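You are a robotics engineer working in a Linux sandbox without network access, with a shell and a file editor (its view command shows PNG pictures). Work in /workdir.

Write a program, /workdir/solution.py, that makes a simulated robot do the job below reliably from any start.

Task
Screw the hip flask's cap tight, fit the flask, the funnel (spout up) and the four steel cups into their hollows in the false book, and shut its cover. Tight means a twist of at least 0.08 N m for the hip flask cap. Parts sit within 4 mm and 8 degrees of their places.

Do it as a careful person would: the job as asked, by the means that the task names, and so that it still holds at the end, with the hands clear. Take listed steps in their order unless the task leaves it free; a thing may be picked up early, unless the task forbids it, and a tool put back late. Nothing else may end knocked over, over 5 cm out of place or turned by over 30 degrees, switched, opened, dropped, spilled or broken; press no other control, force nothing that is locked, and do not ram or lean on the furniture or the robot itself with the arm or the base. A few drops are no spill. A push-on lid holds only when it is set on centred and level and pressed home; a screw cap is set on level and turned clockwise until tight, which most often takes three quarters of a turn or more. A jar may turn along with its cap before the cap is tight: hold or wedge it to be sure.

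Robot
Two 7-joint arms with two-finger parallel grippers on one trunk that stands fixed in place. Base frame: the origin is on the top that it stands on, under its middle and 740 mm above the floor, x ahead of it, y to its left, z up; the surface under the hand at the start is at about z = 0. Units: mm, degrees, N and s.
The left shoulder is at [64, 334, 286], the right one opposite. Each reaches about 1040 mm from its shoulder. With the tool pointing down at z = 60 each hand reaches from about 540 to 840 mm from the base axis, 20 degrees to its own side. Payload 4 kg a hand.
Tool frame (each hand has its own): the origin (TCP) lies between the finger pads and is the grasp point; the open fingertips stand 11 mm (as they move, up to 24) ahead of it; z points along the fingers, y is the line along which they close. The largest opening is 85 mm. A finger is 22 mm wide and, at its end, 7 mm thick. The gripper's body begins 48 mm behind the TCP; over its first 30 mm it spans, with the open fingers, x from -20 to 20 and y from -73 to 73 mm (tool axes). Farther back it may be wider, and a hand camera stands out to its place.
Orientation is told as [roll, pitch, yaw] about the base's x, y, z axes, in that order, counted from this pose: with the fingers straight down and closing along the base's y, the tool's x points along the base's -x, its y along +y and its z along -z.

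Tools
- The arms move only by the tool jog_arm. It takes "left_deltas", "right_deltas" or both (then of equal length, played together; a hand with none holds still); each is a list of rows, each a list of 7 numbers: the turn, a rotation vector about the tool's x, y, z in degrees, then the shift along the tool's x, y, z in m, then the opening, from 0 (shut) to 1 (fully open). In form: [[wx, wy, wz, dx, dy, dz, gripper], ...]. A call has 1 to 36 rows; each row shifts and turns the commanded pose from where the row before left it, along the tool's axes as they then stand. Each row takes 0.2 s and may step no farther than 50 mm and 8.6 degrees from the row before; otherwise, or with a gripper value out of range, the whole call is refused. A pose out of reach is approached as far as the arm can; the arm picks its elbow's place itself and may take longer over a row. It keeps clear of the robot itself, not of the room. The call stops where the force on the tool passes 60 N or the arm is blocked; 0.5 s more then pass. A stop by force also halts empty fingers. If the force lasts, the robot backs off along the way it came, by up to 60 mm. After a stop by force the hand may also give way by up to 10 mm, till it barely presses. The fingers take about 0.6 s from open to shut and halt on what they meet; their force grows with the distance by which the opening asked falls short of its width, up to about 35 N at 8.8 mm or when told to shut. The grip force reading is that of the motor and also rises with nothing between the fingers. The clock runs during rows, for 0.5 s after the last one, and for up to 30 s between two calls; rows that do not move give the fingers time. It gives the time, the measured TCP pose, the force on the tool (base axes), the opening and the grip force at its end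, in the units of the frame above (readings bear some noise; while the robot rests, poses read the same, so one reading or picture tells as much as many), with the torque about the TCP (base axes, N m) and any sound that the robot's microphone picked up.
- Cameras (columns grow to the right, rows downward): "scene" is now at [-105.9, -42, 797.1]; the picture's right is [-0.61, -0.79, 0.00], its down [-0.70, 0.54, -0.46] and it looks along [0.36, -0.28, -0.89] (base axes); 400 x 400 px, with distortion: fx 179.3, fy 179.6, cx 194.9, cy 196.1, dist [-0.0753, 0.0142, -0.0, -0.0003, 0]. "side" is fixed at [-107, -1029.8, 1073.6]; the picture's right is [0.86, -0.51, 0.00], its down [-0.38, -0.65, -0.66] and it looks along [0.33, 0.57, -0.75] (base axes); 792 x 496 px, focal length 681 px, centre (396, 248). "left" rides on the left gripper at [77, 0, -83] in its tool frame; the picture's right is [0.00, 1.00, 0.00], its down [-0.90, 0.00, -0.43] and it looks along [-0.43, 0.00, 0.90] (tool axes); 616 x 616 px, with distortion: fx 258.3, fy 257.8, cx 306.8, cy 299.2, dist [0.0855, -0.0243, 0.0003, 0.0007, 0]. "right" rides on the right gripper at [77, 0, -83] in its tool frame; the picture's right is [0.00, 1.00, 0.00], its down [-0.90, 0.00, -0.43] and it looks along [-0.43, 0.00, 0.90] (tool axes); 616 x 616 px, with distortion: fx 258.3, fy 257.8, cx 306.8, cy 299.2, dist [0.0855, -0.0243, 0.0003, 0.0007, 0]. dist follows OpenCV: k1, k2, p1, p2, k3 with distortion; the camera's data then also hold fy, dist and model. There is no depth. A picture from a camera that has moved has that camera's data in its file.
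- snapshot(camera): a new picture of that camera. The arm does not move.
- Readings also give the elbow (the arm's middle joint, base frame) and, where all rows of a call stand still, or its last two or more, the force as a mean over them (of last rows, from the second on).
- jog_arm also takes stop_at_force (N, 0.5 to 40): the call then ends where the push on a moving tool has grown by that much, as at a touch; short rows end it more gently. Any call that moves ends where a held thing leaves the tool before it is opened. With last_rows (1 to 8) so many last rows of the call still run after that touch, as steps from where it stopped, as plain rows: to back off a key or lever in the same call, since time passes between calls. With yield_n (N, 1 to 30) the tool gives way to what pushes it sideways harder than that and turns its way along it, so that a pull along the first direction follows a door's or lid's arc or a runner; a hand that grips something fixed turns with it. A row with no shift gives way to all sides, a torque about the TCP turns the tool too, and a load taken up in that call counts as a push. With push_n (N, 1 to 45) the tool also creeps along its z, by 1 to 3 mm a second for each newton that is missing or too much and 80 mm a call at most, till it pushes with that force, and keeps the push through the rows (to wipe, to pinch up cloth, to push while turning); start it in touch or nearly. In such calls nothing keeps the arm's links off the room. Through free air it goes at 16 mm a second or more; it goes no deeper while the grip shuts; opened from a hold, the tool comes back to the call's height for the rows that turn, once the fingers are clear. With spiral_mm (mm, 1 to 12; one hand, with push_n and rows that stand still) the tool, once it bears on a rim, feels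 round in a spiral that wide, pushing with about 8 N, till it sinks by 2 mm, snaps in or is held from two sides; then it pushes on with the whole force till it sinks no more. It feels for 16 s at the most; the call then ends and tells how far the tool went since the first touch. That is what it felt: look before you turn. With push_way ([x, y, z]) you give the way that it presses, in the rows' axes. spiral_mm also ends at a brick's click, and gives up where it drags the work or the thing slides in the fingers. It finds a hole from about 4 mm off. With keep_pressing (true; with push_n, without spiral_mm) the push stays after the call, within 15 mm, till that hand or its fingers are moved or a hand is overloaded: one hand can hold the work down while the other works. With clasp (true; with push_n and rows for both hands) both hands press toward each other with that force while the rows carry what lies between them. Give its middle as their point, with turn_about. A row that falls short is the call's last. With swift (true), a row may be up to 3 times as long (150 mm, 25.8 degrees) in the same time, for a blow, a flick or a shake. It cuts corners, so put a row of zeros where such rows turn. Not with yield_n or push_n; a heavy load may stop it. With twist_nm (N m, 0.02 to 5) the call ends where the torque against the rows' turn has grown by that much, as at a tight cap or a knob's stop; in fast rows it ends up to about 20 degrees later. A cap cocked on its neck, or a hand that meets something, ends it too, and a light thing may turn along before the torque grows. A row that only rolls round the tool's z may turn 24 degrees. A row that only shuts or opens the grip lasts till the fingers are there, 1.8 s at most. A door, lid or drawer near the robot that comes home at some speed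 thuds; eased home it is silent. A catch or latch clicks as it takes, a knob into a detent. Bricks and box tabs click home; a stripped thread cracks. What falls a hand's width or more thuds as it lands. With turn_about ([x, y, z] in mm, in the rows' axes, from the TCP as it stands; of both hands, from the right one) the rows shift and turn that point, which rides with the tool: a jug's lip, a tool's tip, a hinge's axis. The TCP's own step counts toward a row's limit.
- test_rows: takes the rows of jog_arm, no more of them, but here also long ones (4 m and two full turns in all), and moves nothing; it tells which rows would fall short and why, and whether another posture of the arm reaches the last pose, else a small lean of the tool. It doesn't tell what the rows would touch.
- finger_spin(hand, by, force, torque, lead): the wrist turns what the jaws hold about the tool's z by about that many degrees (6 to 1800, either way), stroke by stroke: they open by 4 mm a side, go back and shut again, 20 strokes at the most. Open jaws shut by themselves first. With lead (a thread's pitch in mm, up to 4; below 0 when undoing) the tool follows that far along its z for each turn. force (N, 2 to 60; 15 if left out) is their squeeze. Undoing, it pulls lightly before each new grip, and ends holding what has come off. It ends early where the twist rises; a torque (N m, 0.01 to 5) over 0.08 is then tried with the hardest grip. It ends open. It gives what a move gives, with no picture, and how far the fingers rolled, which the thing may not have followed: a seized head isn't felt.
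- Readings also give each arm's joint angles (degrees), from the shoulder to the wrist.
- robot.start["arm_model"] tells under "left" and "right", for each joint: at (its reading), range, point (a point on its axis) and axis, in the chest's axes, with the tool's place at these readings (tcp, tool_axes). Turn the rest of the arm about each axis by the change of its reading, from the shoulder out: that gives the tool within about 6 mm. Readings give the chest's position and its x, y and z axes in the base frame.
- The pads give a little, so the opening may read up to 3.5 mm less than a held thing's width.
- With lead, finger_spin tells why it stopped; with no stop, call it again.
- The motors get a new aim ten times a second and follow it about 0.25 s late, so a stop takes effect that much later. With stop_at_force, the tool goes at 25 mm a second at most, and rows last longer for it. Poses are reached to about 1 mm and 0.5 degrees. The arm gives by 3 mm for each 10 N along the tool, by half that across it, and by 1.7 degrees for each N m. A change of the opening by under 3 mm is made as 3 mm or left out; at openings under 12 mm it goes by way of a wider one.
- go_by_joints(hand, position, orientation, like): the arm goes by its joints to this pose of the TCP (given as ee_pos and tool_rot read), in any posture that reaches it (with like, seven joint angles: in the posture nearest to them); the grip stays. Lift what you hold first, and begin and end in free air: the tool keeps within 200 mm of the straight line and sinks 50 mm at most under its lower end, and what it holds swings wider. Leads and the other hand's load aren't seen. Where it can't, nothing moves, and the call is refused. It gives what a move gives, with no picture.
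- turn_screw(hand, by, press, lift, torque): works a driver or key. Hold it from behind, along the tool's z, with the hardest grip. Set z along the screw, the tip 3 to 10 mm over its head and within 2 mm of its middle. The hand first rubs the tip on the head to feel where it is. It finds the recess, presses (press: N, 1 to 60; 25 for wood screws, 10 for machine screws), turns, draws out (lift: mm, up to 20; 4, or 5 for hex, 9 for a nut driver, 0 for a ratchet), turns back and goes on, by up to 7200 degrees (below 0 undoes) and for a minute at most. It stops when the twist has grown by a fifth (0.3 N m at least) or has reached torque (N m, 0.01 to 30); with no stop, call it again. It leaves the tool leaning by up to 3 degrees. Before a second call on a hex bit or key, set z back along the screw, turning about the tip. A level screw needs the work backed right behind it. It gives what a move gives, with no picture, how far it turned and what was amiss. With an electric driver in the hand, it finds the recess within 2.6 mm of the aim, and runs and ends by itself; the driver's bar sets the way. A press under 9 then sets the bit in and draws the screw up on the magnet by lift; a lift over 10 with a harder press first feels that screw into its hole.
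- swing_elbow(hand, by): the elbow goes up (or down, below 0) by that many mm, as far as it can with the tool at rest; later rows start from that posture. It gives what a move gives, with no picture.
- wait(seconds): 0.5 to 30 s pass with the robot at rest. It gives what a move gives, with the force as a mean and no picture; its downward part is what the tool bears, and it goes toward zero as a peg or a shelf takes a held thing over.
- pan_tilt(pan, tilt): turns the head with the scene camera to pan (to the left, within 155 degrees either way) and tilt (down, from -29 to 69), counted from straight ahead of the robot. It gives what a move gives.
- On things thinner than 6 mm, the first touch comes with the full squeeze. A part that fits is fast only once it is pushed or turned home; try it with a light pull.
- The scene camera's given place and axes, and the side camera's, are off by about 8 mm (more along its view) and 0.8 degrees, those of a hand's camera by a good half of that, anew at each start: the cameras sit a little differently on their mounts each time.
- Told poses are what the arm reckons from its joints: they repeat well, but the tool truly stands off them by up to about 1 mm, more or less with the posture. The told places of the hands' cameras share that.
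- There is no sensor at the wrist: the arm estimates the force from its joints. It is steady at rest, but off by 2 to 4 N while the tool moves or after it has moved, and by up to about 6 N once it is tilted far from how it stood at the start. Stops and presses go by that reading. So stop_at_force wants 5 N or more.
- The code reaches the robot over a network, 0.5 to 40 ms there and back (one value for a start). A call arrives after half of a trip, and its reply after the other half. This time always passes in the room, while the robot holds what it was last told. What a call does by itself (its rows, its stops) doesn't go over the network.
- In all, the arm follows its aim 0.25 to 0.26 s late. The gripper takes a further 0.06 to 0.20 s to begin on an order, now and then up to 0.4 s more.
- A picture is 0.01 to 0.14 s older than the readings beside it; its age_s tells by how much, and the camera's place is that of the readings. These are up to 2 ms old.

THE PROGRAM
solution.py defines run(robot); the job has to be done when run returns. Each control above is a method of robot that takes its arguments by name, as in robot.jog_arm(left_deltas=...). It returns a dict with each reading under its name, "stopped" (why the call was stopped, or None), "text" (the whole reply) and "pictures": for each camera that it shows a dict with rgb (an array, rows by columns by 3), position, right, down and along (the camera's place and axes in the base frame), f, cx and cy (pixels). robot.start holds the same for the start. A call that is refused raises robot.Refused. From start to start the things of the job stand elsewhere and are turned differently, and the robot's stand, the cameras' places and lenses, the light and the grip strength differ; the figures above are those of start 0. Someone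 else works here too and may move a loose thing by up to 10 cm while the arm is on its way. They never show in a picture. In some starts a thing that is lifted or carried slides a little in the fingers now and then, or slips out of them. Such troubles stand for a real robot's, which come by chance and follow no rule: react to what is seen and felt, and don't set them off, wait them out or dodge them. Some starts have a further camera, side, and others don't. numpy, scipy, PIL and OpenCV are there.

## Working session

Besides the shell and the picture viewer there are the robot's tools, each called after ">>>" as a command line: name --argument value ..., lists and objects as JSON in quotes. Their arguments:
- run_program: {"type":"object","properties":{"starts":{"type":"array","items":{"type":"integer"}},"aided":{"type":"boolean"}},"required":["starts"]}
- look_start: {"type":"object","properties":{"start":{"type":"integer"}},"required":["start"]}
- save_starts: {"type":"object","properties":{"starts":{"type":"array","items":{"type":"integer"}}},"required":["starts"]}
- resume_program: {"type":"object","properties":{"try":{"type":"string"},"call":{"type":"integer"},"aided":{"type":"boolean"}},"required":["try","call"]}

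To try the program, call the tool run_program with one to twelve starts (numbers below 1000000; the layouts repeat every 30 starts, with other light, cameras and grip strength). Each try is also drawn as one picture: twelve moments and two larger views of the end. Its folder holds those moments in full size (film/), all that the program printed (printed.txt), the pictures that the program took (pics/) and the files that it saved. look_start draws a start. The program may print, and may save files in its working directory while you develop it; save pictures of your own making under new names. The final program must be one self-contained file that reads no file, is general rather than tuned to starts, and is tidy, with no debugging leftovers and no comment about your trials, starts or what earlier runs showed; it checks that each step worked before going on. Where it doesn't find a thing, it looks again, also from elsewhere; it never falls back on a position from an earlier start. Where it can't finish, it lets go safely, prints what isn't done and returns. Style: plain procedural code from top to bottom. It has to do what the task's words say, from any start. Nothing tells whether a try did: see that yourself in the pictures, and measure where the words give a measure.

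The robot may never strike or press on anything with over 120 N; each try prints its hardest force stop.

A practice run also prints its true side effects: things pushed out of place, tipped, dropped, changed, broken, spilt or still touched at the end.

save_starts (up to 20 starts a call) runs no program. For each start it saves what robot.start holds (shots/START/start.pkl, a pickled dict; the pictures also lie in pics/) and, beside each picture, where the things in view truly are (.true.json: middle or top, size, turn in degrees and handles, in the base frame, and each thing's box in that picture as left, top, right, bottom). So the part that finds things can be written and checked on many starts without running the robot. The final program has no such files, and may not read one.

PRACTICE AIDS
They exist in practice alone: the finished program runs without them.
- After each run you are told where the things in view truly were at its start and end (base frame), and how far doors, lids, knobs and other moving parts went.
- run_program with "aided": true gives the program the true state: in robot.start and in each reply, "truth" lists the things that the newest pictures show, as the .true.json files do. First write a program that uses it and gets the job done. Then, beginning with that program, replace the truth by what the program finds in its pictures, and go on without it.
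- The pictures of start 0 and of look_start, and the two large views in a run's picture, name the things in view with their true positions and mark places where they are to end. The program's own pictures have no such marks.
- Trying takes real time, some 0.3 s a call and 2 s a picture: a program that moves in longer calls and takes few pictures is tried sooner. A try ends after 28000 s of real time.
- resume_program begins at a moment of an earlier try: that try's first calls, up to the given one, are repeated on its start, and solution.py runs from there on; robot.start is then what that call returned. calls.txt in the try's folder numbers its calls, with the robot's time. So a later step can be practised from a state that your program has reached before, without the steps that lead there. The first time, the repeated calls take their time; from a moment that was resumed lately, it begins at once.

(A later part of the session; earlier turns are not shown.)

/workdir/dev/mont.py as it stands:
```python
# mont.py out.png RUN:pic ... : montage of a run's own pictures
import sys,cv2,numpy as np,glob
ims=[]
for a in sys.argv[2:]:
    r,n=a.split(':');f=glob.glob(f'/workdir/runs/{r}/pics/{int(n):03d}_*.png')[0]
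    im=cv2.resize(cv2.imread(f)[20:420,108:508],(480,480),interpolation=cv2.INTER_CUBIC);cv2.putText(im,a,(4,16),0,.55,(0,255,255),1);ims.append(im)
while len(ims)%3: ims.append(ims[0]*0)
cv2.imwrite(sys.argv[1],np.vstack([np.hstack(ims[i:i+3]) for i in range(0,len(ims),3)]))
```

>>> run_program --starts '[223,224,225,226,227,228,229,230,231,232,233,234]'

```text
start 223: the program ran to its end; ended at 514 s after 336 calls; force stops 0; side effects: none; picture: runs/056_start223/film.png
truly, at the start (base frame, mm): false book middle [402.0, -346.0, 24.0], turned -136.0 degrees; hip flask middle [525.0, -493.0, 53.0], turned -19.0 degrees; small steel funnel middle [320.0, -638.0, 19.0], turned 92.0 degrees; steel cup middle [260.0, -515.0, 18.0], turned -74.0 degrees; steel cup middle [375.0, -532.0, 18.0], turned -71.0 degrees; steel cup middle [225.0, -412.0, 18.0], turned 61.0 degrees; steel cup middle [8.0, -211.0, 18.0], turned -160.0 degrees; hip flask cap middle [460.0, -727.0, 8.0], turned -176.0 degrees; book cover middle [522.0, -228.0, 94.0], turned to 150.0 degrees (shut 0.0, open 150.0)
truly, at the end (base frame, mm): false book middle [400.0, -348.0, 24.0], turned -135.0 degrees; hip flask middle [395.0, -301.0, 16.0], turned 45.0 degrees; small steel funnel middle [476.0, -381.0, 25.0], turned 169.0 degrees; steel cup middle [349.0, -361.0, 24.0], turned -43.0 degrees; steel cup middle [388.0, -400.0, 24.0], turned -71.0 degrees; steel cup middle [311.0, -323.0, 24.0], turned 34.0 degrees; steel cup middle [426.0, -438.0, 24.0], turned -130.0 degrees; hip flask cap middle [431.0, -337.0, 16.0], turned 45.0 degrees
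truly, parts that move: book cover turns from 0 (shut) to 150 (open) degrees: 150 at the start, -0 to 150 on the way, -0 at the end
At 282 s: the capped flask has slid in the fingers.
The job is done.

start 224: the program ran to its end; ended at 667 s after 417 calls; force stops 0; side effects: none; picture: runs/056_start224/film.png
truly, at the start (base frame, mm): false book middle [262.0, 65.0, 24.0], turned -42.0 degrees; hip flask middle [398.0, 174.0, 53.0], turned 18.0 degrees; small steel funnel middle [520.0, 264.0, 19.0], turned -41.0 degrees; steel cup middle [450.0, 288.0, 18.0], turned 46.0 degrees; steel cup middle [376.0, 274.0, 18.0], turned 26.0 degrees; steel cup middle [84.0, -57.0, 18.0], turned -54.0 degrees; hip flask cap middle [587.0, 324.0, 8.0], turned -101.0 degrees
truly, at the end (base frame, mm): false book middle [263.0, 64.0, 24.0], turned -41.0 degrees; hip flask middle [216.0, 56.0, 16.0], turned -41.0 degrees; small steel funnel middle [291.0, 141.0, 25.0], turned -37.0 degrees; steel cup middle [281.0, 13.0, 24.0], turned -67.0 degrees; steel cup middle [316.0, 54.0, 24.0], turned 42.0 degrees; steel cup middle [244.0, -27.0, 24.0], turned 58.0 degrees; hip flask cap middle [250.0, 94.0, 16.0], turned 139.0 degrees
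truly, parts that move: book cover turns from 0 (shut) to 150 (open) degrees: 150 at the start, -0 to 150 on the way, -0 at the end
At 409 s: the cup did not come to lie between the fingers.
The job is done.

start 225: the program ran to its end; ended at 659 s after 412 calls; force stops 0; side effects: none; picture: runs/056_start225/film.png
truly, at the start (base frame, mm): false book middle [303.0, -87.0, 24.0], turned 146.0 degrees; hip flask middle [38.0, -245.0, 53.0], turned 164.0 degrees; small steel funnel middle [162.0, -564.0, 19.0], turned 175.0 degrees; steel cup middle [119.0, -466.0, 18.0], turned -125.0 degrees; steel cup middle [11.0, -492.0, 18.0], turned 102.0 degrees; steel cup middle [-19.0, -95.0, 18.0], turned 13.0 degrees; steel cup middle [105.0, -105.0, 18.0], turned -45.0 degrees; hip flask cap middle [-15.0, -198.0, 8.0], turned -146.0 degrees; book cover middle [442.0, -182.0, 94.0], turned to 150.0 degrees (shut 0.0, open 150.0)
truly, at the end (base frame, mm): false book middle [300.0, -85.0, 24.0], turned 146.0 degrees; hip flask middle [346.0, -72.0, 16.0], turned -34.0 degrees; small steel funnel middle [282.0, -165.0, 25.0], turned -114.0 degrees; steel cup middle [247.0, -82.0, 24.0], turned -99.0 degrees; steel cup middle [217.0, -127.0, 24.0], turned -96.0 degrees; steel cup middle [307.0, 7.0, 24.0], turned -42.0 degrees; steel cup middle [277.0, -37.0, 24.0], turned -93.0 degrees; hip flask cap middle [317.0, -114.0, 16.0], turned 146.0 degrees; right binocular barrel middle [149.0, 698.0, 57.0], turned -78.0 degrees
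truly, parts that move: book cover turns from 0 (shut) to 150 (open) degrees: 150 at the start, -0 to 150 on the way, -0 at the end
The job is done.

start 226: the program ran to its end; ended at 660 s after 407 calls; force stops 0; side effects: none; picture: runs/056_start226/film.png
truly, at the start (base frame, mm): false book middle [366.0, -401.0, 24.0], turned 32.0 degrees; hip flask middle [584.0, -520.0, 53.0], turned 32.0 degrees; steel cup middle [500.0, -564.0, 18.0], turned 92.0 degrees; steel cup middle [244.0, -130.0, 18.0], turned -85.0 degrees; steel cup middle [5.0, -246.0, 18.0], turned 10.0 degrees; hip flask cap middle [500.0, -643.0, 8.0], turned -143.0 degrees; book cover middle [224.0, -490.0, 94.0], turned to 150.0 degrees (shut 0.0, open 150.0)
truly, at the end (base frame, mm): false book middle [367.0, -400.0, 24.0], turned 32.0 degrees; hip flask middle [361.0, -446.0, 16.0], turned 32.0 degrees; steel cup middle [420.0, -399.0, 24.0], turned 34.0 degrees; steel cup middle [363.0, -307.0, 24.0], turned -142.0 degrees; steel cup middle [449.0, -445.0, 24.0], turned -78.0 degrees; hip flask cap middle [334.0, -403.0, 16.0], turned -148.0 degrees
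truly, parts that move: book cover turns from 0 (shut) to 150 (open) degrees: 150 at the start, -0 to 150 on the way, -0 at the end
The job is done.

start 227: the program ran to its end; ended at 577 s after 380 calls; force stops 0; side effects: none; picture: runs/056_start227/film.png
truly, at the start (base frame, mm): false book middle [375.0, -274.0, 24.0], turned -129.0 degrees; hip flask middle [334.0, -447.0, 53.0], turned 161.0 degrees; small steel funnel middle [224.0, -342.0, 19.0], turned -67.0 degrees; steel cup middle [361.0, -597.0, 18.0], turned 89.0 degrees; steel cup middle [411.0, -677.0, 18.0], turned 41.0 degrees; steel cup middle [207.0, -472.0, 18.0], turned -172.0 degrees; steel cup middle [144.0, -146.0, 18.0], turned 22.0 degrees; hip flask cap middle [433.0, -566.0, 8.0], turned 108.0 degrees; book cover middle [481.0, -145.0, 94.0], turned to 150.0 degrees (shut 0.0, open 150.0)
truly, at the end (base frame, mm): false book middle [374.0, -277.0, 24.0], turned -129.0 degrees; hip flask middle [365.0, -231.0, 16.0], turned -129.0 degrees; small steel funnel middle [453.0, -301.0, 25.0], turned 23.0 degrees; steel cup middle [367.0, -329.0, 24.0], turned 81.0 degrees; steel cup middle [324.0, -295.0, 24.0], turned 32.0 degrees; steel cup middle [283.0, -262.0, 24.0], turned -163.0 degrees; steel cup middle [409.0, -364.0, 24.0], turned -48.0 degrees; hip flask cap middle [404.0, -262.0, 16.0], turned -129.0 degrees
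truly, parts that move: book cover turns from 0 (shut) to 150 (open) degrees: 150 at the start, -0 to 150 on the way, -0 at the end
At 339 s: the funnel has slipped out of the fingers.
At 379 s: the cup is not where it was.
At 446 s: the cup has slipped out of the fingers.
The job is done.

start 228: the program ran to its end; ended at 604 s after 397 calls; force stops 0; side effects: none; picture: runs/056_start228/film.png
truly, at the start (base frame, mm): false book middle [343.0, -354.0, 24.0], turned -52.0 degrees; hip flask middle [533.0, -412.0, 53.0], turned -84.0 degrees; small steel funnel middle [331.0, -594.0, 19.0], turned -75.0 degrees; steel cup middle [490.0, -598.0, 18.0], turned 74.0 degrees; steel cup middle [413.0, -657.0, 18.0], turned 23.0 degrees; steel cup middle [-37.0, -229.0, 18.0], turned -139.0 degrees; steel cup middle [101.0, -143.0, 18.0], turned -49.0 degrees; hip flask cap middle [182.0, -496.0, 8.0], turned -131.0 degrees; book cover middle [239.0, -223.0, 94.0], turned to 150.0 degrees (shut 0.0, open 150.0)
truly, at the end (base frame, mm): false book middle [344.0, -356.0, 24.0], turned -52.0 degrees; hip flask middle [297.0, -355.0, 16.0], turned 128.0 degrees; small steel funnel middle [385.0, -286.0, 25.0], turned -97.0 degrees; steel cup middle [394.0, -376.0, 24.0], turned 152.0 degrees; steel cup middle [351.0, -410.0, 24.0], turned 46.0 degrees; steel cup middle [308.0, -443.0, 24.0], turned 153.0 degrees; steel cup middle [436.0, -342.0, 24.0], turned -85.0 degrees; hip flask cap middle [337.0, -324.0, 16.0], turned -52.0 degrees
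truly, parts that move: book cover turns from 0 (shut) to 150 (open) degrees: 150 at the start, -0 to 150 on the way, -0 at the end
At 326 s: the capped flask has slid in the fingers.
At 346 s: the capped flask has slid in the fingers.
The job is done.

start 229: the program ran to its end; ended at 607 s after 384 calls; force stops 0; side effects: none; picture: runs/056_start229/film.png
truly, at the start (base frame, mm): false book middle [381.0, -234.0, 24.0], turned 173.0 degrees; hip flask middle [152.0, -365.0, 53.0], turned 83.0 degrees; small steel funnel middle [226.0, -414.0, 19.0], turned 13.0 degrees; steel cup middle [298.0, -449.0, 18.0], turned -3.0 degrees; steel cup middle [479.0, -560.0, 18.0], turned 36.0 degrees; steel cup middle [-12.0, -267.0, 18.0], turned -29.0 degrees; steel cup middle [163.0, -98.0, 18.0], turned -147.0 degrees; hip flask cap middle [346.0, -658.0, 8.0], turned 80.0 degrees; book cover middle [548.0, -253.0, 94.0], turned to 150.0 degrees (shut 0.0, open 150.0)
truly, at the end (base frame, mm): false book middle [378.0, -233.0, 24.0], turned 174.0 degrees; hip flask middle [412.0, -201.0, 16.0], turned -6.0 degrees; small steel funnel middle [402.0, -312.0, 25.0], turned 23.0 degrees; steel cup middle [336.0, -202.0, 24.0], turned -39.0 degrees; steel cup middle [331.0, -256.0, 24.0], turned 30.0 degrees; steel cup middle [325.0, -310.0, 24.0], turned -125.0 degrees; steel cup middle [341.0, -148.0, 24.0], turned -92.0 degrees; hip flask cap middle [407.0, -251.0, 16.0], turned -6.0 degrees
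truly, parts that move: book cover turns from 0 (shut) to 150 (open) degrees: 150 at the start, -0 to 150 on the way, -0 at the end
The job is done.

start 230: the program ran to its end; ended at 521 s after 336 calls; force stops 0; side effects: none; picture: runs/056_start230/film.png
truly, at the start (base frame, mm): false book middle [360.0, -342.0, 24.0], turned -136.0 degrees; hip flask middle [427.0, -517.0, 53.0], turned -119.0 degrees; small steel funnel middle [219.0, -532.0, 19.0], turned 97.0 degrees; steel cup middle [423.0, -645.0, 18.0], turned -67.0 degrees; steel cup middle [491.0, -621.0, 18.0], turned -168.0 degrees; steel cup middle [151.0, -451.0, 18.0], turned 168.0 degrees; steel cup middle [151.0, -299.0, 18.0], turned 7.0 degrees; hip flask cap middle [412.0, -713.0, 8.0], turned 74.0 degrees; book cover middle [480.0, -225.0, 94.0], turned to 150.0 degrees (shut 0.0, open 150.0)
truly, at the end (base frame, mm): false book middle [357.0, -345.0, 24.0], turned -137.0 degrees; hip flask middle [354.0, -298.0, 16.0], turned -137.0 degrees; small steel funnel middle [432.0, -380.0, 25.0], turned 64.0 degrees; steel cup middle [305.0, -356.0, 24.0], turned -82.0 degrees; steel cup middle [342.0, -395.0, 24.0], turned -124.0 degrees; steel cup middle [380.0, -435.0, 24.0], turned 146.0 degrees; steel cup middle [268.0, -318.0, 24.0], turned 6.0 degrees; hip flask cap middle [389.0, -335.0, 16.0], turned -137.0 degrees
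truly, parts that move: book cover turns from 0 (shut) to 150 (open) degrees: 150 at the start, -0 to 150 on the way, -0 at the end
At 402 s: the cup did not come to lie between the fingers.
The job is done.

start 231: the program ran to its end; ended at 691 s after 436 calls; force stops 0; side effects: none; picture: runs/056_start231/film.png
truly, at the start (base frame, mm): false book middle [273.0, -211.0, 24.0], turned -75.0 degrees; hip flask middle [518.0, -330.0, 53.0], turned 42.0 degrees; small steel funnel middle [379.0, -483.0, 19.0], turned -79.0 degrees; steel cup middle [486.0, -615.0, 18.0], turned 136.0 degrees; steel cup middle [290.0, -607.0, 18.0], turned -53.0 degrees; steel cup middle [273.0, -476.0, 18.0], turned 93.0 degrees; hip flask cap middle [513.0, -502.0, 8.0], turned 13.0 degrees; book cover middle [229.0, -49.0, 94.0], turned to 150.0 degrees (shut 0.0, open 150.0)
truly, at the end (base frame, mm): false book middle [273.0, -210.0, 24.0], turned -75.0 degrees; hip flask middle [230.0, -191.0, 16.0], turned -74.0 degrees; small steel funnel middle [339.0, -162.0, 25.0], turned -19.0 degrees; steel cup middle [363.0, -234.0, 24.0], turned 137.0 degrees; steel cup middle [259.0, -263.0, 24.0], turned 69.0 degrees; steel cup middle [312.0, -247.0, 24.0], turned 92.0 degrees; steel cup middle [207.0, -276.0, 24.0], turned -128.0 degrees; hip flask cap middle [279.0, -177.0, 16.0], turned 106.0 degrees
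truly, parts that move: book cover turns from 0 (shut) to 150 (open) degrees: 150 at the start, -0 to 150 on the way, -0 at the end
At 346 s: the capped flask has slid in the fingers.
At 486 s: the cup is not where it was.
The job is done.

start 232: the program ran to its end; ended at 565 s after 369 calls; force stops 0; side effects: none; picture: runs/056_start232/film.png
truly, at the start (base frame, mm): false book middle [427.0, -380.0, 24.0], turned -150.0 degrees; hip flask middle [225.0, -531.0, 53.0], turned 125.0 degrees; small steel funnel middle [470.0, -685.0, 19.0], turned 125.0 degrees; steel cup middle [315.0, -582.0, 18.0], turned -158.0 degrees; steel cup middle [548.0, -565.0, 18.0], turned 147.0 degrees; steel cup middle [-27.0, -157.0, 18.0], turned -153.0 degrees; steel cup middle [158.0, -342.0, 18.0], turned -39.0 degrees; hip flask cap middle [311.0, -474.0, 8.0], turned 100.0 degrees; book cover middle [572.0, -295.0, 94.0], turned to 150.0 degrees (shut 0.0, open 150.0)
truly, at the end (base frame, mm): false book middle [425.0, -381.0, 24.0], turned -149.0 degrees; hip flask middle [432.0, -335.0, 16.0], turned -149.0 degrees; small steel funnel middle [490.0, -431.0, 25.0], turned 126.0 degrees; steel cup middle [371.0, -381.0, 24.0], turned -127.0 degrees; steel cup middle [400.0, -428.0, 24.0], turned 118.0 degrees; steel cup middle [345.0, -335.0, 24.0], turned 65.0 degrees; steel cup middle [427.0, -475.0, 24.0], turned 67.0 degrees; hip flask cap middle [458.0, -378.0, 16.0], turned -149.0 degrees
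truly, parts that move: book cover turns from 0 (shut) to 150 (open) degrees: 150 at the start, -0 to 150 on the way, -0 at the end
At 424 s: the cup has slipped out of the fingers.
The job is done.

start 233: the program ran to its end; ended at 550 s after 337 calls; force stops 0; side effects: none; picture: runs/056_start233/film.png
truly, at the start (base frame, mm): false book middle [371.0, -274.0, 24.0], turned 49.0 degrees; hip flask middle [526.0, -571.0, 53.0], turned -37.0 degrees; small steel funnel middle [317.0, -606.0, 19.0], turned -110.0 degrees; steel cup middle [482.0, -465.0, 18.0], turned -126.0 degrees; steel cup middle [558.0, -681.0, 18.0], turned -117.0 degrees; steel cup middle [165.0, -266.0, 18.0], turned 114.0 degrees; steel cup middle [197.0, -128.0, 18.0], turned 158.0 degrees; hip flask cap middle [548.0, -528.0, 8.0], turned -102.0 degrees; book cover middle [260.0, -400.0, 94.0], turned to 150.0 degrees (shut 0.0, open 150.0)
truly, at the end (base frame, mm): false book middle [373.0, -272.0, 24.0], turned 48.0 degrees; hip flask middle [380.0, -320.0, 16.0], turned -132.0 degrees; small steel funnel middle [297.0, -244.0, 25.0], turned -121.0 degrees; steel cup middle [424.0, -255.0, 24.0], turned -47.0 degrees; steel cup middle [383.0, -219.0, 24.0], turned -8.0 degrees; steel cup middle [464.0, -292.0, 24.0], turned 133.0 degrees; steel cup middle [343.0, -185.0, 24.0], turned 83.0 degrees; hip flask cap middle [342.0, -286.0, 16.0], turned -132.0 degrees
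truly, parts that move: book cover turns from 0 (shut) to 150 (open) degrees: 150 at the start, -0 to 150 on the way, -0 at the end
The job is done.

start 234: the program ran to its end; ended at 588 s after 384 calls; force stops 0; side effects: none; picture: runs/056_start234/film.png
truly, at the start (base frame, mm): false book middle [332.0, -419.0, 24.0], turned -60.0 degrees; hip flask middle [433.0, -642.0, 53.0], turned -147.0 degrees; small steel funnel middle [473.0, -467.0, 19.0], turned 174.0 degrees; steel cup middle [575.0, -689.0, 18.0], turned -64.0 degrees; steel cup middle [462.0, -737.0, 18.0], turned 13.0 degrees; steel cup middle [255.0, -201.0, 18.0], turned 105.0 degrees; steel cup middle [136.0, -274.0, 18.0], turned -119.0 degrees; hip flask cap middle [585.0, -598.0, 8.0], turned -171.0 degrees; book cover middle [248.0, -273.0, 94.0], turned to 150.0 degrees (shut 0.0, open 150.0)
truly, at the end (base frame, mm): false book middle [334.0, -423.0, 24.0], turned -60.0 degrees; hip flask middle [287.0, -415.0, 16.0], turned 120.0 degrees; small steel funnel middle [385.0, -360.0, 25.0], turned 160.0 degrees; steel cup middle [334.0, -477.0, 24.0], turned 41.0 degrees; steel cup middle [380.0, -451.0, 24.0], turned 118.0 degrees; steel cup middle [427.0, -422.0, 24.0], turned 109.0 degrees; steel cup middle [286.0, -502.0, 24.0], turned -148.0 degrees; hip flask cap middle [331.0, -390.0, 16.0], turned 120.0 degrees
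truly, parts that move: book cover turns from 0 (shut) to 150 (open) degrees: 150 at the start, -0 to 150 on the way, -0 at the end
The job is done.
```

```bash
cd /workdir; python3 - <<'EOF'
import numpy as np
E={223:((400,-348,-135),(395,-301,45),(476,-381),[(349,-361),(388,-400),(311,-323),(426,-438)],(431,-337)),
224:((263,64,-41),(216,56,-41),(291,141),[(281,13),(316,54),(244,-27)],(250,94)),
225:((300,-85,146),(346,-72,-34),(282,-165),[(247,-82),(217,-127),(307,7),(277,-37)],(317,-114)),
226:((367,-400,32),(361,-446,32),None,[(420,-399),(363,-307),(449,-445)],(334,-403)),
227:((374,-277,-129),(365,-231,-129),(453,-301),[(367,-329),(324,-295),(283,-262),(409,-364)],(404,-262)),
228:((344,-356,-52),(297,-355,128),(385,-286),[(394,-376),(351,-410),(308,-443),(436,-342)],(337,-324)),
229:((378,-233,174),(412,-201,-6),(402,-312),[(336,-202),(331,-256),(325,-310),(341,-148)],(407,-251)),
230:((357,-345,-137),(354,-298,-137),(432,-380),[(305,-356),(342,-395),(380,-435),(268,-318)],(389,-335)),
231:((273,-210,-75),(230,-191,-74),(339,-162),[(363,-234),(259,-263),(312,-247),(207,-276)],(279,-177)),
232:((425,-381,-149),(432,-335,-149),(490,-431),[(371,-381),(400,-428),(345,-335),(427,-475)],(458,-378)),
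233:((373,-272,48),(380,-320,-132),(297,-244),[(424,-255),(383,-219),(464,-292),(343,-185)],(342,-286)),
234:((334,-423,-60),(287,-415,120),(385,-360),[(334,-477),(380,-451),(427,-422),(286,-502)],(331,-390))}
for s,(b,f,fu,cups,cap) in E.items():
    L=lambda p:complex(p[0]-b[0],p[1]-b[1])*np.exp(-1j*np.radians(b[2]))
    print(s,'flask %.1f mm %d deg'%(abs(L(f)-(-29-37j)),(f[2]-b[2]+90)%180-90),'funnel',fu and round(abs(L(fu)-(-29+76j)),1),'cups',[float(round(min(abs(L(c)-(47+1j*y)) for y in(-81,-27,27,81)),1)) for c in cups],'cap-flask %.1f'%abs(L(cap)-L(f)))
EOF
pic(){ paste <(grep snapshot runs/056_start$1/calls.txt | awk '{print $2}') <(ls runs/056_start$1/pics/*.png | grep -v 000_ | xargs -n1 basename) | awk -v a=$2 -v b=$3 -v s=$1 '$1>a && $1<b {split($2,x,"_"); printf "056_start%s:%d\n",s,x[1]}' | tail -$4 | head -$5; }
python3 dev/mont.py v/m56a.png $(pic 224 0 9999 5 3) $(pic 226 0 9999 5 3)
python3 dev/mont.py v/m56b.png $(pic 223 0 282.6 1 1) $(pic 228 0 326.6 2 2) $(pic 228 0 346.6 1 1) $(pic 231 0 346.6 2 2)
```

```text
223 flask 0.7 mm 0 deg funnel 1.8 cups [1.7, 2.2, 1.8, 2.0] cap-flask 50.9
224 flask 1.2 mm 0 deg funnel 0.6 cups [0.3, 0.5, 1.6] cap-flask 51.0
225 flask 1.9 mm 0 deg funnel 0.9 cups [1.4, 1.7, 1.6, 1.1] cap-flask 51.0
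226 flask 1.3 mm 0 deg funnel None cups [1.5, 1.1, 1.4] cap-flask 50.8
227 flask 1.5 mm 0 deg funnel 2.1 cups [2.2, 1.6, 1.6, 1.7] cap-flask 49.8
228 flask 0.9 mm 0 deg funnel 1.1 cups [0.5, 0.7, 1.1, 1.4] cap-flask 50.6
229 flask 2.2 mm 0 deg funnel 3.1 cups [2.1, 2.8, 2.6, 1.4] cap-flask 50.2
230 flask 1.0 mm 0 deg funnel 2.1 cups [1.5, 2.0, 2.5, 0.6] cap-flask 50.9
231 flask 0.6 mm 1 deg funnel 0.3 cups [0.6, 0.6, 1.6, 0.4] cap-flask 51.0
232 flask 1.4 mm 0 deg funnel 1.0 cups [1.1, 1.4, 2.1, 0.7] cap-flask 50.2
233 flask 2.0 mm 0 deg funnel 1.3 cups [0.5, 1.4, 1.0, 2.5] cap-flask 51.0
234 flask 1.5 mm 0 deg funnel 0.3 cups [0.2, 1.2, 1.4, 2.6] cap-flask 50.6
```

View /workdir/v/m56a.png

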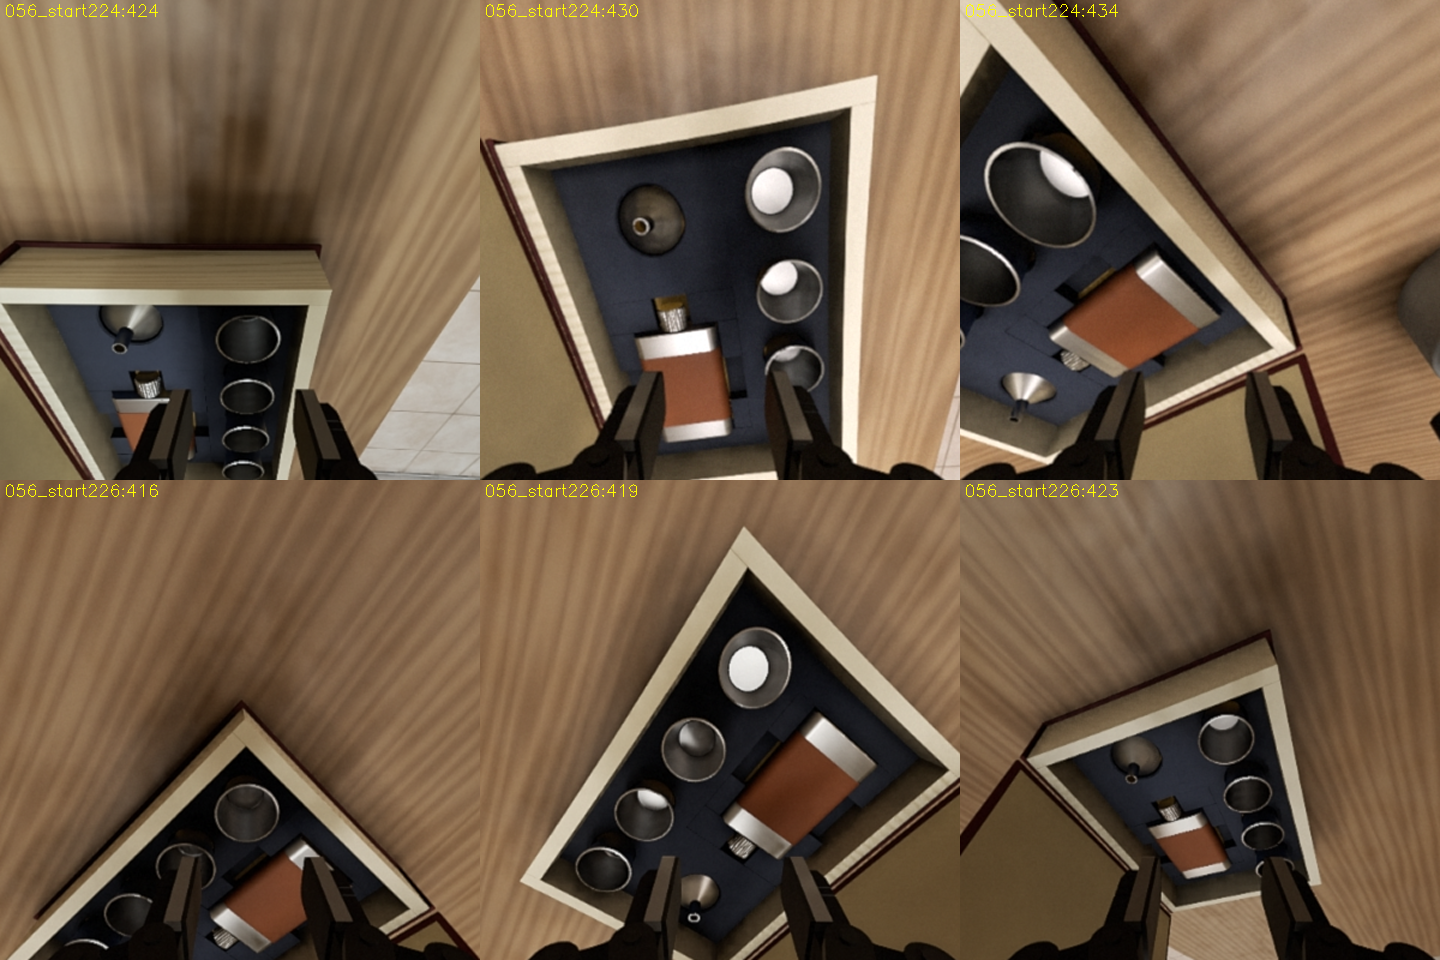

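View /workdir/v/m56b.png

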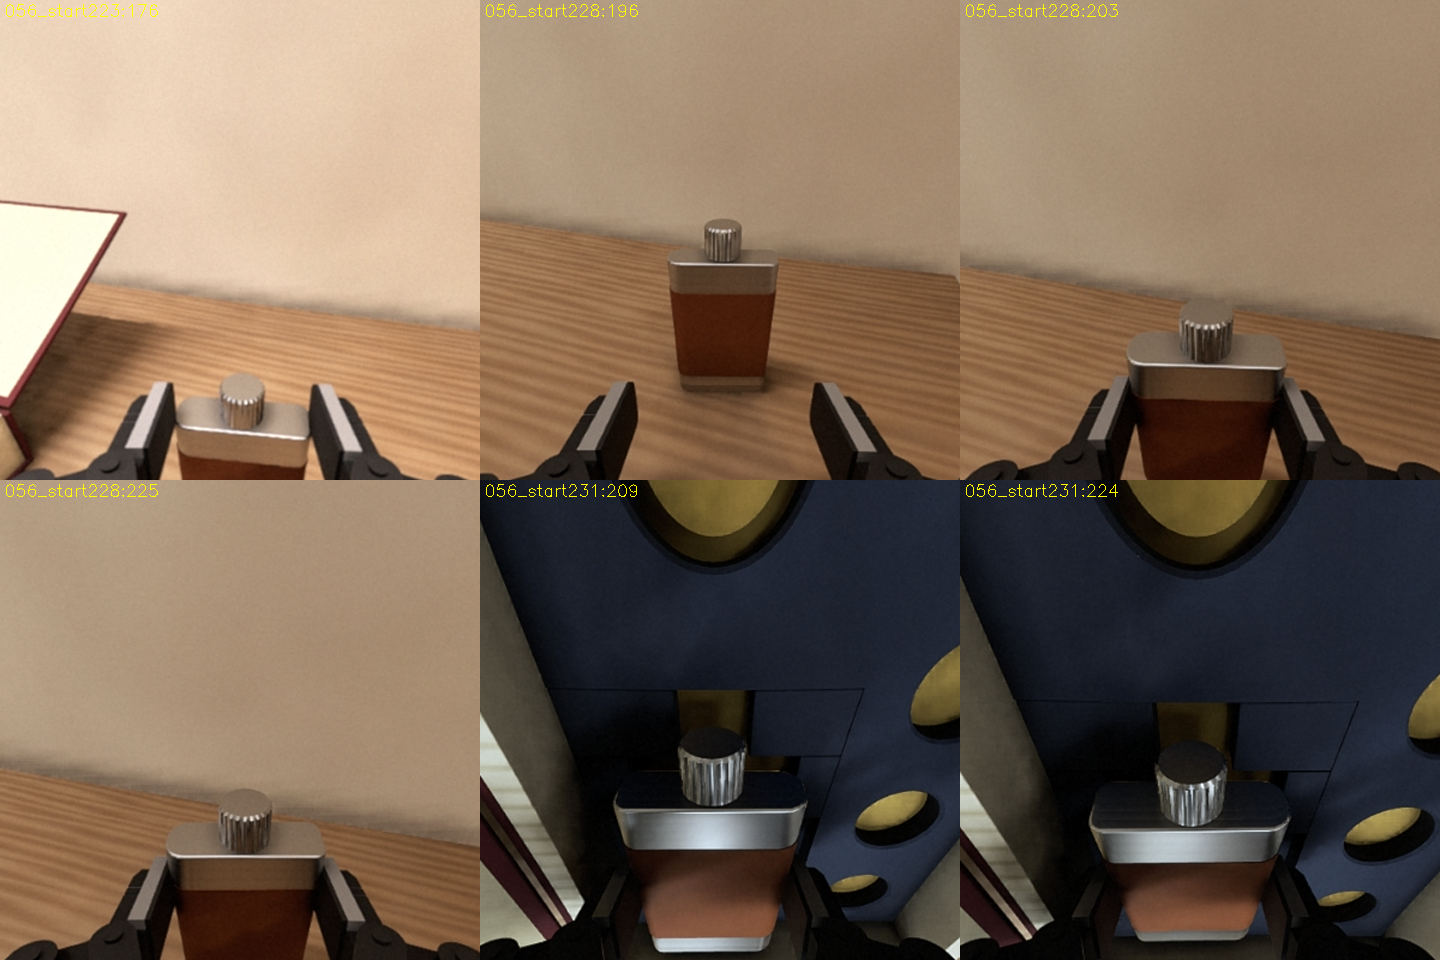

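```bash
cd /workdir && cmp solution.py dev/full_056.py
```

```text
(no output)
```

>>> run_program --starts '[235,236,237,238,239,240,241,242,243,244,245,246]'

```text
start 235: the program ran to its end; ended at 599 s after 335 calls; force stops 0; side effects: none; picture: runs/057_start235/film.png
truly, at the start (base frame, mm): false book middle [296.0, -274.0, 24.0], turned 142.0 degrees; hip flask middle [578.0, -653.0, 53.0], turned -92.0 degrees; small steel funnel middle [449.0, -498.0, 19.0], turned -142.0 degrees; steel cup middle [442.0, -725.0, 18.0], turned -42.0 degrees; steel cup middle [310.0, -645.0, 18.0], turned -103.0 degrees; steel cup middle [55.0, -225.0, 18.0], turned -12.0 degrees; steel cup middle [122.0, -149.0, 18.0], turned 23.0 degrees; hip flask cap middle [547.0, -550.0, 8.0], turned -52.0 degrees; book cover middle [428.0, -378.0, 94.0], turned to 150.0 degrees (shut 0.0, open 150.0)
truly, at the end (base frame, mm): false book middle [294.0, -273.0, 24.0], turned 142.0 degrees; hip flask middle [340.0, -262.0, 16.0], turned 142.0 degrees; small steel funnel middle [271.0, -352.0, 25.0], turned -75.0 degrees; steel cup middle [275.0, -223.0, 24.0], turned -109.0 degrees; steel cup middle [242.0, -266.0, 24.0], turned -125.0 degrees; steel cup middle [208.0, -308.0, 24.0], turned -79.0 degrees; steel cup middle [308.0, -180.0, 24.0], turned -16.0 degrees; hip flask cap middle [309.0, -302.0, 16.0], turned -38.0 degrees
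truly, parts that move: book cover turns from 0 (shut) to 150 (open) degrees: 150 at the start, -0 to 150 on the way, -0 at the end
The job is done.

start 236: the program ran to its end; ended at 4411 s after 2125 calls; force stops 0; side effects: wk cup1 on the floor; picture: runs/057_start236/film.png
truly, at the start (base frame, mm): false book middle [386.0, -358.0, 24.0], turned 160.0 degrees; hip flask middle [500.0, -661.0, 53.0], turned 66.0 degrees; small steel funnel middle [288.0, -543.0, 19.0], turned -2.0 degrees; steel cup middle [496.0, -760.0, 18.0], turned -25.0 degrees; steel cup middle [400.0, -728.0, 18.0], turned -115.0 degrees; steel cup middle [149.0, -308.0, 18.0], turned 72.0 degrees; steel cup middle [51.0, -225.0, 18.0], turned -89.0 degrees; hip flask cap middle [114.0, -443.0, 8.0], turned -152.0 degrees; book cover middle [544.0, -416.0, 94.0], turned to 150.0 degrees (shut 0.0, open 150.0)
truly, at the end (base frame, mm): false book middle [387.0, -358.0, 24.0], turned 160.0 degrees; hip flask middle [427.0, -334.0, 16.0], turned 160.0 degrees; small steel funnel middle [388.0, -440.0, 25.0], turned 9.0 degrees; steel cup middle [38.0, -1110.0, -724.0], turned 58.0 degrees; steel cup middle [354.0, -316.0, 24.0], turned 59.0 degrees; steel cup middle [371.0, -266.0, 24.0], turned -8.0 degrees; steel cup middle [333.0, -368.0, 24.0], turned 15.0 degrees; hip flask cap middle [410.0, -382.0, 16.0], turned -20.0 degrees
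truly, parts that move: book cover turns from 0 (shut) to 150 (open) degrees: 150 at the start, 91.8 to 150 on the way, 91.9 at the end
At 369 s: the funnel has slid in the fingers.
At 450 s: the cup has slipped out of the fingers.
At 968 s: the cup did not come to lie between the fingers.
At 2026 s: a cup is nowhere to be seen.
At 2265 s: a cup is nowhere to be seen.
At 2628 s: a cup is nowhere to be seen.
At 2985 s: a cup is nowhere to be seen.
At 3295 s: a cup is nowhere to be seen.
At 3660 s: a cup is nowhere to be seen.
At 4033 s: a cup is nowhere to be seen.
At 4385 s: a cup is nowhere to be seen.
Not done: a cup is not in its hollow; the cover is not shut.

start 237: the program ran to its end; ended at 616 s after 394 calls; force stops 0; side effects: none; picture: runs/057_start237/film.png
truly, at the start (base frame, mm): false book middle [373.0, -325.0, 24.0], turned -61.0 degrees; hip flask middle [571.0, -615.0, 53.0], turned -54.0 degrees; small steel funnel middle [160.0, -471.0, 19.0], turned -107.0 degrees; steel cup middle [401.0, -724.0, 18.0], turned -136.0 degrees; steel cup middle [477.0, -716.0, 18.0], turned -144.0 degrees; steel cup middle [21.0, -175.0, 18.0], turned -164.0 degrees; steel cup middle [115.0, -196.0, 18.0], turned 72.0 degrees; hip flask cap middle [303.0, -573.0, 8.0], turned -125.0 degrees; book cover middle [291.0, -178.0, 94.0], turned to 150.0 degrees (shut 0.0, open 150.0)
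truly, at the end (base frame, mm): false book middle [376.0, -323.0, 24.0], turned -60.0 degrees; hip flask middle [329.0, -315.0, 16.0], turned 119.0 degrees; small steel funnel middle [426.0, -259.0, 25.0], turned -158.0 degrees; steel cup middle [375.0, -376.0, 24.0], turned -31.0 degrees; steel cup middle [422.0, -350.0, 24.0], turned -40.0 degrees; steel cup middle [328.0, -403.0, 24.0], turned -135.0 degrees; steel cup middle [468.0, -323.0, 24.0], turned 29.0 degrees; hip flask cap middle [373.0, -291.0, 16.0], turned -61.0 degrees
truly, parts that move: book cover turns from 0 (shut) to 150 (open) degrees: 150 at the start, -0 to 150 on the way, -0 at the end
At 518 s: there is no clear way for the left hand.
The job is done.

start 238: the program ran to its end; ended at 650 s after 374 calls; force stops 0; side effects: none; picture: runs/057_start238/film.png
truly, at the start (base frame, mm): false book middle [336.0, -378.0, 24.0], turned -178.0 degrees; hip flask middle [91.0, -445.0, 53.0], turned 118.0 degrees; small steel funnel middle [297.0, -608.0, 19.0], turned -148.0 degrees; steel cup middle [446.0, -672.0, 18.0], turned -127.0 degrees; steel cup middle [541.0, -511.0, 18.0], turned -18.0 degrees; steel cup middle [-25.0, -282.0, 18.0], turned -175.0 degrees; steel cup middle [68.0, -159.0, 18.0], turned 34.0 degrees; hip flask cap middle [481.0, -580.0, 8.0], turned -140.0 degrees; book cover middle [504.0, -372.0, 94.0], turned to 150.0 degrees (shut 0.0, open 150.0)
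truly, at the end (base frame, mm): false book middle [333.0, -378.0, 24.0], turned -178.0 degrees; hip flask middle [362.0, -340.0, 16.0], turned -178.0 degrees; small steel funnel middle [364.0, -453.0, 25.0], turned -161.0 degrees; steel cup middle [288.0, -406.0, 24.0], turned 55.0 degrees; steel cup middle [287.0, -352.0, 24.0], turned 58.0 degrees; steel cup middle [285.0, -298.0, 24.0], turned -12.0 degrees; steel cup middle [289.0, -460.0, 24.0], turned -125.0 degrees; hip flask cap middle [364.0, -390.0, 16.0], turned -178.0 degrees
truly, parts that move: book cover turns from 0 (shut) to 150 (open) degrees: 150 at the start, -0 to 150 on the way, -0 at the end
The job is done.

start 239: the program ran to its end; ended at 1187 s after 713 calls; force stops 0; side effects: none; picture: runs/057_start239/film.png
truly, at the start (base frame, mm): false book middle [316.0, -356.0, 24.0], turned 136.0 degrees; hip flask middle [431.0, -742.0, 53.0], turned -129.0 degrees; small steel funnel middle [310.0, -614.0, 19.0], turned -7.0 degrees; steel cup middle [534.0, -738.0, 18.0], turned 146.0 degrees; steel cup middle [408.0, -689.0, 18.0], turned 31.0 degrees; steel cup middle [86.0, -418.0, 18.0], turned 23.0 degrees; steel cup middle [196.0, -264.0, 18.0], turned -133.0 degrees; book cover middle [437.0, -473.0, 94.0], turned to 150.0 degrees (shut 0.0, open 150.0)
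truly, at the end (base frame, mm): false book middle [313.0, -353.0, 24.0], turned 135.0 degrees; hip flask middle [361.0, -349.0, 16.0], turned 135.0 degrees; small steel funnel middle [280.0, -429.0, 25.0], turned -19.0 degrees; steel cup middle [300.0, -301.0, 24.0], turned -67.0 degrees; steel cup middle [224.0, -378.0, 24.0], turned 81.0 degrees; steel cup middle [339.0, -264.0, 24.0], turned -79.0 degrees; steel cup middle [262.0, -339.0, 24.0], turned -163.0 degrees; hip flask cap middle [326.0, -384.0, 16.0], turned -45.0 degrees
truly, parts that move: book cover turns from 0 (shut) to 150 (open) degrees: 150 at the start, -0 to 150 on the way, -0 at the end
At 452 s: the capped flask has slipped out of the fingers.
At 517 s: the funnel has slipped out of the fingers.
At 747 s: the cup has slipped out of the fingers.
At 952 s: the cup has slipped out of the fingers.
The job is done.

start 240: the program ran to its end; ended at 1035 s after 624 calls; force stops 0; side effects: none; picture: runs/057_start240/film.png
truly, at the start (base frame, mm): false book middle [253.0, -363.0, 24.0], turned 132.0 degrees; hip flask middle [402.0, -581.0, 53.0], turned 138.0 degrees; small steel funnel middle [264.0, -544.0, 19.0], turned 124.0 degrees; steel cup middle [380.0, -655.0, 18.0], turned -179.0 degrees; steel cup middle [510.0, -587.0, 18.0], turned 32.0 degrees; steel cup middle [32.0, -166.0, 18.0], turned -54.0 degrees; steel cup middle [218.0, -184.0, 18.0], turned -63.0 degrees; hip flask cap middle [452.0, -644.0, 8.0], turned 30.0 degrees; book cover middle [365.0, -488.0, 94.0], turned to 150.0 degrees (shut 0.0, open 150.0)
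truly, at the end (base frame, mm): false book middle [252.0, -360.0, 24.0], turned 131.0 degrees; hip flask middle [298.0, -358.0, 16.0], turned 131.0 degrees; small steel funnel middle [214.0, -433.0, 25.0], turned -178.0 degrees; steel cup middle [161.0, -378.0, 24.0], turned -137.0 degrees; steel cup middle [241.0, -308.0, 24.0], turned -49.0 degrees; steel cup middle [202.0, -344.0, 24.0], turned -58.0 degrees; steel cup middle [282.0, -272.0, 24.0], turned -126.0 degrees; hip flask cap middle [260.0, -392.0, 16.0], turned 131.0 degrees
truly, parts that move: book cover turns from 0 (shut) to 150 (open) degrees: 150 at the start, -0 to 150 on the way, -0 at the end
At 251 s: the flask has slipped out of the fingers.
At 525 s: the capped flask has slipped out of the fingers.
At 712 s: the cup has slipped out of the fingers.
At 939 s: the cup has slid in the fingers.
The job is done.

start 241: the program ran to its end; ended at 637 s after 383 calls; force stops 0; side effects: none; picture: runs/057_start241/film.png
truly, at the start (base frame, mm): false book middle [263.0, -226.0, 24.0], turned -43.0 degrees; hip flask middle [300.0, -461.0, 53.0], turned 120.0 degrees; small steel funnel middle [458.0, -560.0, 19.0], turned -47.0 degrees; steel cup middle [448.0, -724.0, 18.0], turned 81.0 degrees; steel cup middle [343.0, -545.0, 18.0], turned -164.0 degrees; steel cup middle [-20.0, -225.0, 18.0], turned -172.0 degrees; steel cup middle [38.0, -149.0, 18.0], turned -93.0 degrees; hip flask cap middle [196.0, -526.0, 8.0], turned 129.0 degrees; book cover middle [140.0, -111.0, 94.0], turned to 150.0 degrees (shut 0.0, open 150.0)
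truly, at the end (base frame, mm): false book middle [265.0, -227.0, 24.0], turned -44.0 degrees; hip flask middle [218.0, -233.0, 16.0], turned 136.0 degrees; small steel funnel middle [296.0, -151.0, 25.0], turned -91.0 degrees; steel cup middle [279.0, -279.0, 24.0], turned 37.0 degrees; steel cup middle [317.0, -240.0, 24.0], turned 92.0 degrees; steel cup middle [243.0, -317.0, 24.0], turned 115.0 degrees; steel cup middle [354.0, -200.0, 24.0], turned -103.0 degrees; hip flask cap middle [253.0, -196.0, 16.0], turned -44.0 degrees
truly, parts that move: book cover turns from 0 (shut) to 150 (open) degrees: 150 at the start, -0 to 150 on the way, -0 at the end
The job is done.

start 242: the program ran to its end; ended at 887 s after 518 calls; force stops 0; side effects: none; picture: runs/057_start242/film.png
truly, at the start (base frame, mm): false book middle [252.0, -166.0, 24.0], turned -48.0 degrees; hip flask middle [275.0, -371.0, 53.0], turned -154.0 degrees; small steel funnel middle [222.0, -527.0, 19.0], turned 127.0 degrees; steel cup middle [357.0, -511.0, 18.0], turned 84.0 degrees; steel cup middle [374.0, -331.0, 18.0], turned -147.0 degrees; steel cup middle [-10.0, -210.0, 18.0], turned 1.0 degrees; hip flask cap middle [369.0, -435.0, 8.0], turned 154.0 degrees; book cover middle [138.0, -42.0, 94.0], turned to 150.0 degrees (shut 0.0, open 150.0)
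truly, at the end (base frame, mm): false book middle [251.0, -167.0, 24.0], turned -48.0 degrees; hip flask middle [204.0, -169.0, 16.0], turned 133.0 degrees; small steel funnel middle [287.0, -92.0, 25.0], turned 90.0 degrees; steel cup middle [303.0, -182.0, 24.0], turned 36.0 degrees; steel cup middle [263.0, -219.0, 24.0], turned -150.0 degrees; steel cup middle [223.0, -255.0, 24.0], turned -61.0 degrees; hip flask cap middle [241.0, -135.0, 16.0], turned 133.0 degrees
truly, parts that move: book cover turns from 0 (shut) to 150 (open) degrees: 150 at the start, -0 to 150 on the way, -0 at the end
At 339 s: there is no clear way for the left hand.
At 354 s: there is no clear way for the left hand.
The job is done.

start 243: the program ran to its end; ended at 679 s after 467 calls; force stops 0; side effects: none; picture: runs/057_start243/film.png
truly, at the start (base frame, mm): false book middle [351.0, -331.0, 24.0], turned -132.0 degrees; hip flask middle [683.0, -646.0, 53.0], turned 156.0 degrees; small steel funnel middle [533.0, -551.0, 19.0], turned 14.0 degrees; steel cup middle [254.0, -513.0, 18.0], turned -19.0 degrees; steel cup middle [357.0, -668.0, 18.0], turned 86.0 degrees; steel cup middle [177.0, -203.0, 18.0], turned -23.0 degrees; steel cup middle [173.0, -454.0, 18.0], turned -130.0 degrees; hip flask cap middle [438.0, -543.0, 8.0], turned -114.0 degrees; book cover middle [464.0, -206.0, 94.0], turned to 150.0 degrees (shut 0.0, open 150.0)
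truly, at the end (base frame, mm): false book middle [348.0, -335.0, 24.0], turned -131.0 degrees; hip flask middle [339.0, -288.0, 16.0], turned 49.0 degrees; small steel funnel middle [424.0, -364.0, 25.0], turned 3.0 degrees; steel cup middle [298.0, -351.0, 24.0], turned -1.0 degrees; steel cup middle [337.0, -389.0, 24.0], turned 91.0 degrees; steel cup middle [379.0, -423.0, 24.0], turned -112.0 degrees; steel cup middle [256.0, -317.0, 24.0], turned 118.0 degrees; hip flask cap middle [378.0, -321.0, 16.0], turned -131.0 degrees
truly, parts that move: book cover turns from 0 (shut) to 150 (open) degrees: 150 at the start, -0 to 150 on the way, -0 at the end
At 465 s: the cup has slipped out of the fingers.
At 578 s: the cup has slipped out of the fingers.
The job is done.

start 244: the program ran to its end; ended at 660 s after 417 calls; force stops 0; side effects: none; picture: runs/057_start244/film.png
truly, at the start (base frame, mm): false book middle [478.0, -371.0, 24.0], turned -4.0 degrees; hip flask middle [641.0, -434.0, 10.0], turned 136.0 degrees; small steel funnel middle [566.0, -788.0, 19.0], turned 42.0 degrees; steel cup middle [538.0, -557.0, 18.0], turned 179.0 degrees; steel cup middle [587.0, -494.0, 18.0], turned -16.0 degrees; steel cup middle [131.0, -440.0, 18.0], turned 81.0 degrees; steel cup middle [147.0, -301.0, 18.0], turned -158.0 degrees; hip flask cap middle [562.0, -678.0, 8.0], turned 64.0 degrees; book cover middle [310.0, -359.0, 94.0], turned to 150.0 degrees (shut 0.0, open 150.0)
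truly, at the end (base frame, mm): false book middle [478.0, -371.0, 24.0], turned -4.0 degrees; hip flask middle [446.0, -407.0, 16.0], turned -4.0 degrees; small steel funnel middle [453.0, -293.0, 25.0], turned 83.0 degrees; steel cup middle [525.0, -346.0, 24.0], turned -110.0 degrees; steel cup middle [523.0, -401.0, 24.0], turned -5.0 degrees; steel cup middle [530.0, -293.0, 24.0], turned 17.0 degrees; steel cup middle [519.0, -455.0, 24.0], turned 153.0 degrees; hip flask cap middle [450.0, -356.0, 16.0], turned -4.0 degrees
truly, parts that move: book cover turns from 0 (shut) to 150 (open) degrees: 150 at the start, -0 to 150 on the way, -0 at the end
At 186 s: the cap did not come to lie between the fingers.
The job is done.

start 245: the program ran to its end; ended at 537 s after 321 calls; force stops 0; side effects: none; picture: runs/057_start245/film.png
truly, at the start (base frame, mm): false book middle [333.0, -263.0, 24.0], turned -152.0 degrees; hip flask middle [274.0, -496.0, 53.0], turned 73.0 degrees; small steel funnel middle [324.0, -612.0, 19.0], turned -169.0 degrees; steel cup middle [447.0, -592.0, 18.0], turned -32.0 degrees; steel cup middle [574.0, -619.0, 18.0], turned -121.0 degrees; steel cup middle [199.0, -49.0, 18.0], turned -155.0 degrees; steel cup middle [0.0, -128.0, 18.0], turned 76.0 degrees; hip flask cap middle [245.0, -565.0, 8.0], turned 116.0 degrees; book cover middle [481.0, -185.0, 94.0], turned to 150.0 degrees (shut 0.0, open 150.0)
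truly, at the end (base frame, mm): false book middle [330.0, -263.0, 24.0], turned -153.0 degrees; hip flask middle [340.0, -218.0, 16.0], turned -153.0 degrees; small steel funnel middle [392.0, -317.0, 25.0], turned -157.0 degrees; steel cup middle [302.0, -309.0, 24.0], turned 160.0 degrees; steel cup middle [278.0, -260.0, 24.0], turned -169.0 degrees; steel cup middle [327.0, -356.0, 24.0], turned 159.0 degrees; steel cup middle [252.0, -213.0, 24.0], turned -17.0 degrees; hip flask cap middle [363.0, -263.0, 16.0], turned -153.0 degrees
truly, parts that move: book cover turns from 0 (shut) to 150 (open) degrees: 150 at the start, -0 to 150 on the way, -0 at the end
The job is done.

start 246: the program ran to its end; ended at 697 s after 415 calls; force stops 0; side effects: none; picture: runs/057_start246/film.png
truly, at the start (base frame, mm): false book middle [412.0, -383.0, 24.0], turned -10.0 degrees; hip flask middle [543.0, -520.0, 53.0], turned 23.0 degrees; small steel funnel middle [576.0, -741.0, 19.0], turned 53.0 degrees; steel cup middle [474.0, -651.0, 18.0], turned 112.0 degrees; steel cup middle [625.0, -485.0, 18.0], turned -130.0 degrees; steel cup middle [158.0, -207.0, 18.0], turned -29.0 degrees; hip flask cap middle [338.0, -610.0, 8.0], turned 161.0 degrees; book cover middle [247.0, -353.0, 94.0], turned to 150.0 degrees (shut 0.0, open 150.0)
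truly, at the end (base frame, mm): false book middle [414.0, -383.0, 24.0], turned -11.0 degrees; hip flask middle [379.0, -414.0, 16.0], turned -11.0 degrees; small steel funnel middle [399.0, -303.0, 25.0], turned 71.0 degrees; steel cup middle [465.0, -365.0, 24.0], turned -138.0 degrees; steel cup middle [455.0, -418.0, 24.0], turned -95.0 degrees; steel cup middle [474.0, -312.0, 24.0], turned -131.0 degrees; steel cup middle [446.0, -471.0, 24.0], turned 5.0 degrees; hip flask cap middle [388.0, -364.0, 16.0], turned -11.0 degrees
truly, parts that move: book cover turns from 0 (shut) to 150 (open) degrees: 150 at the start, -0 to 150 on the way, -0 at the end
At 548 s: the cup did not come to lie between the fingers.
The job is done.
```

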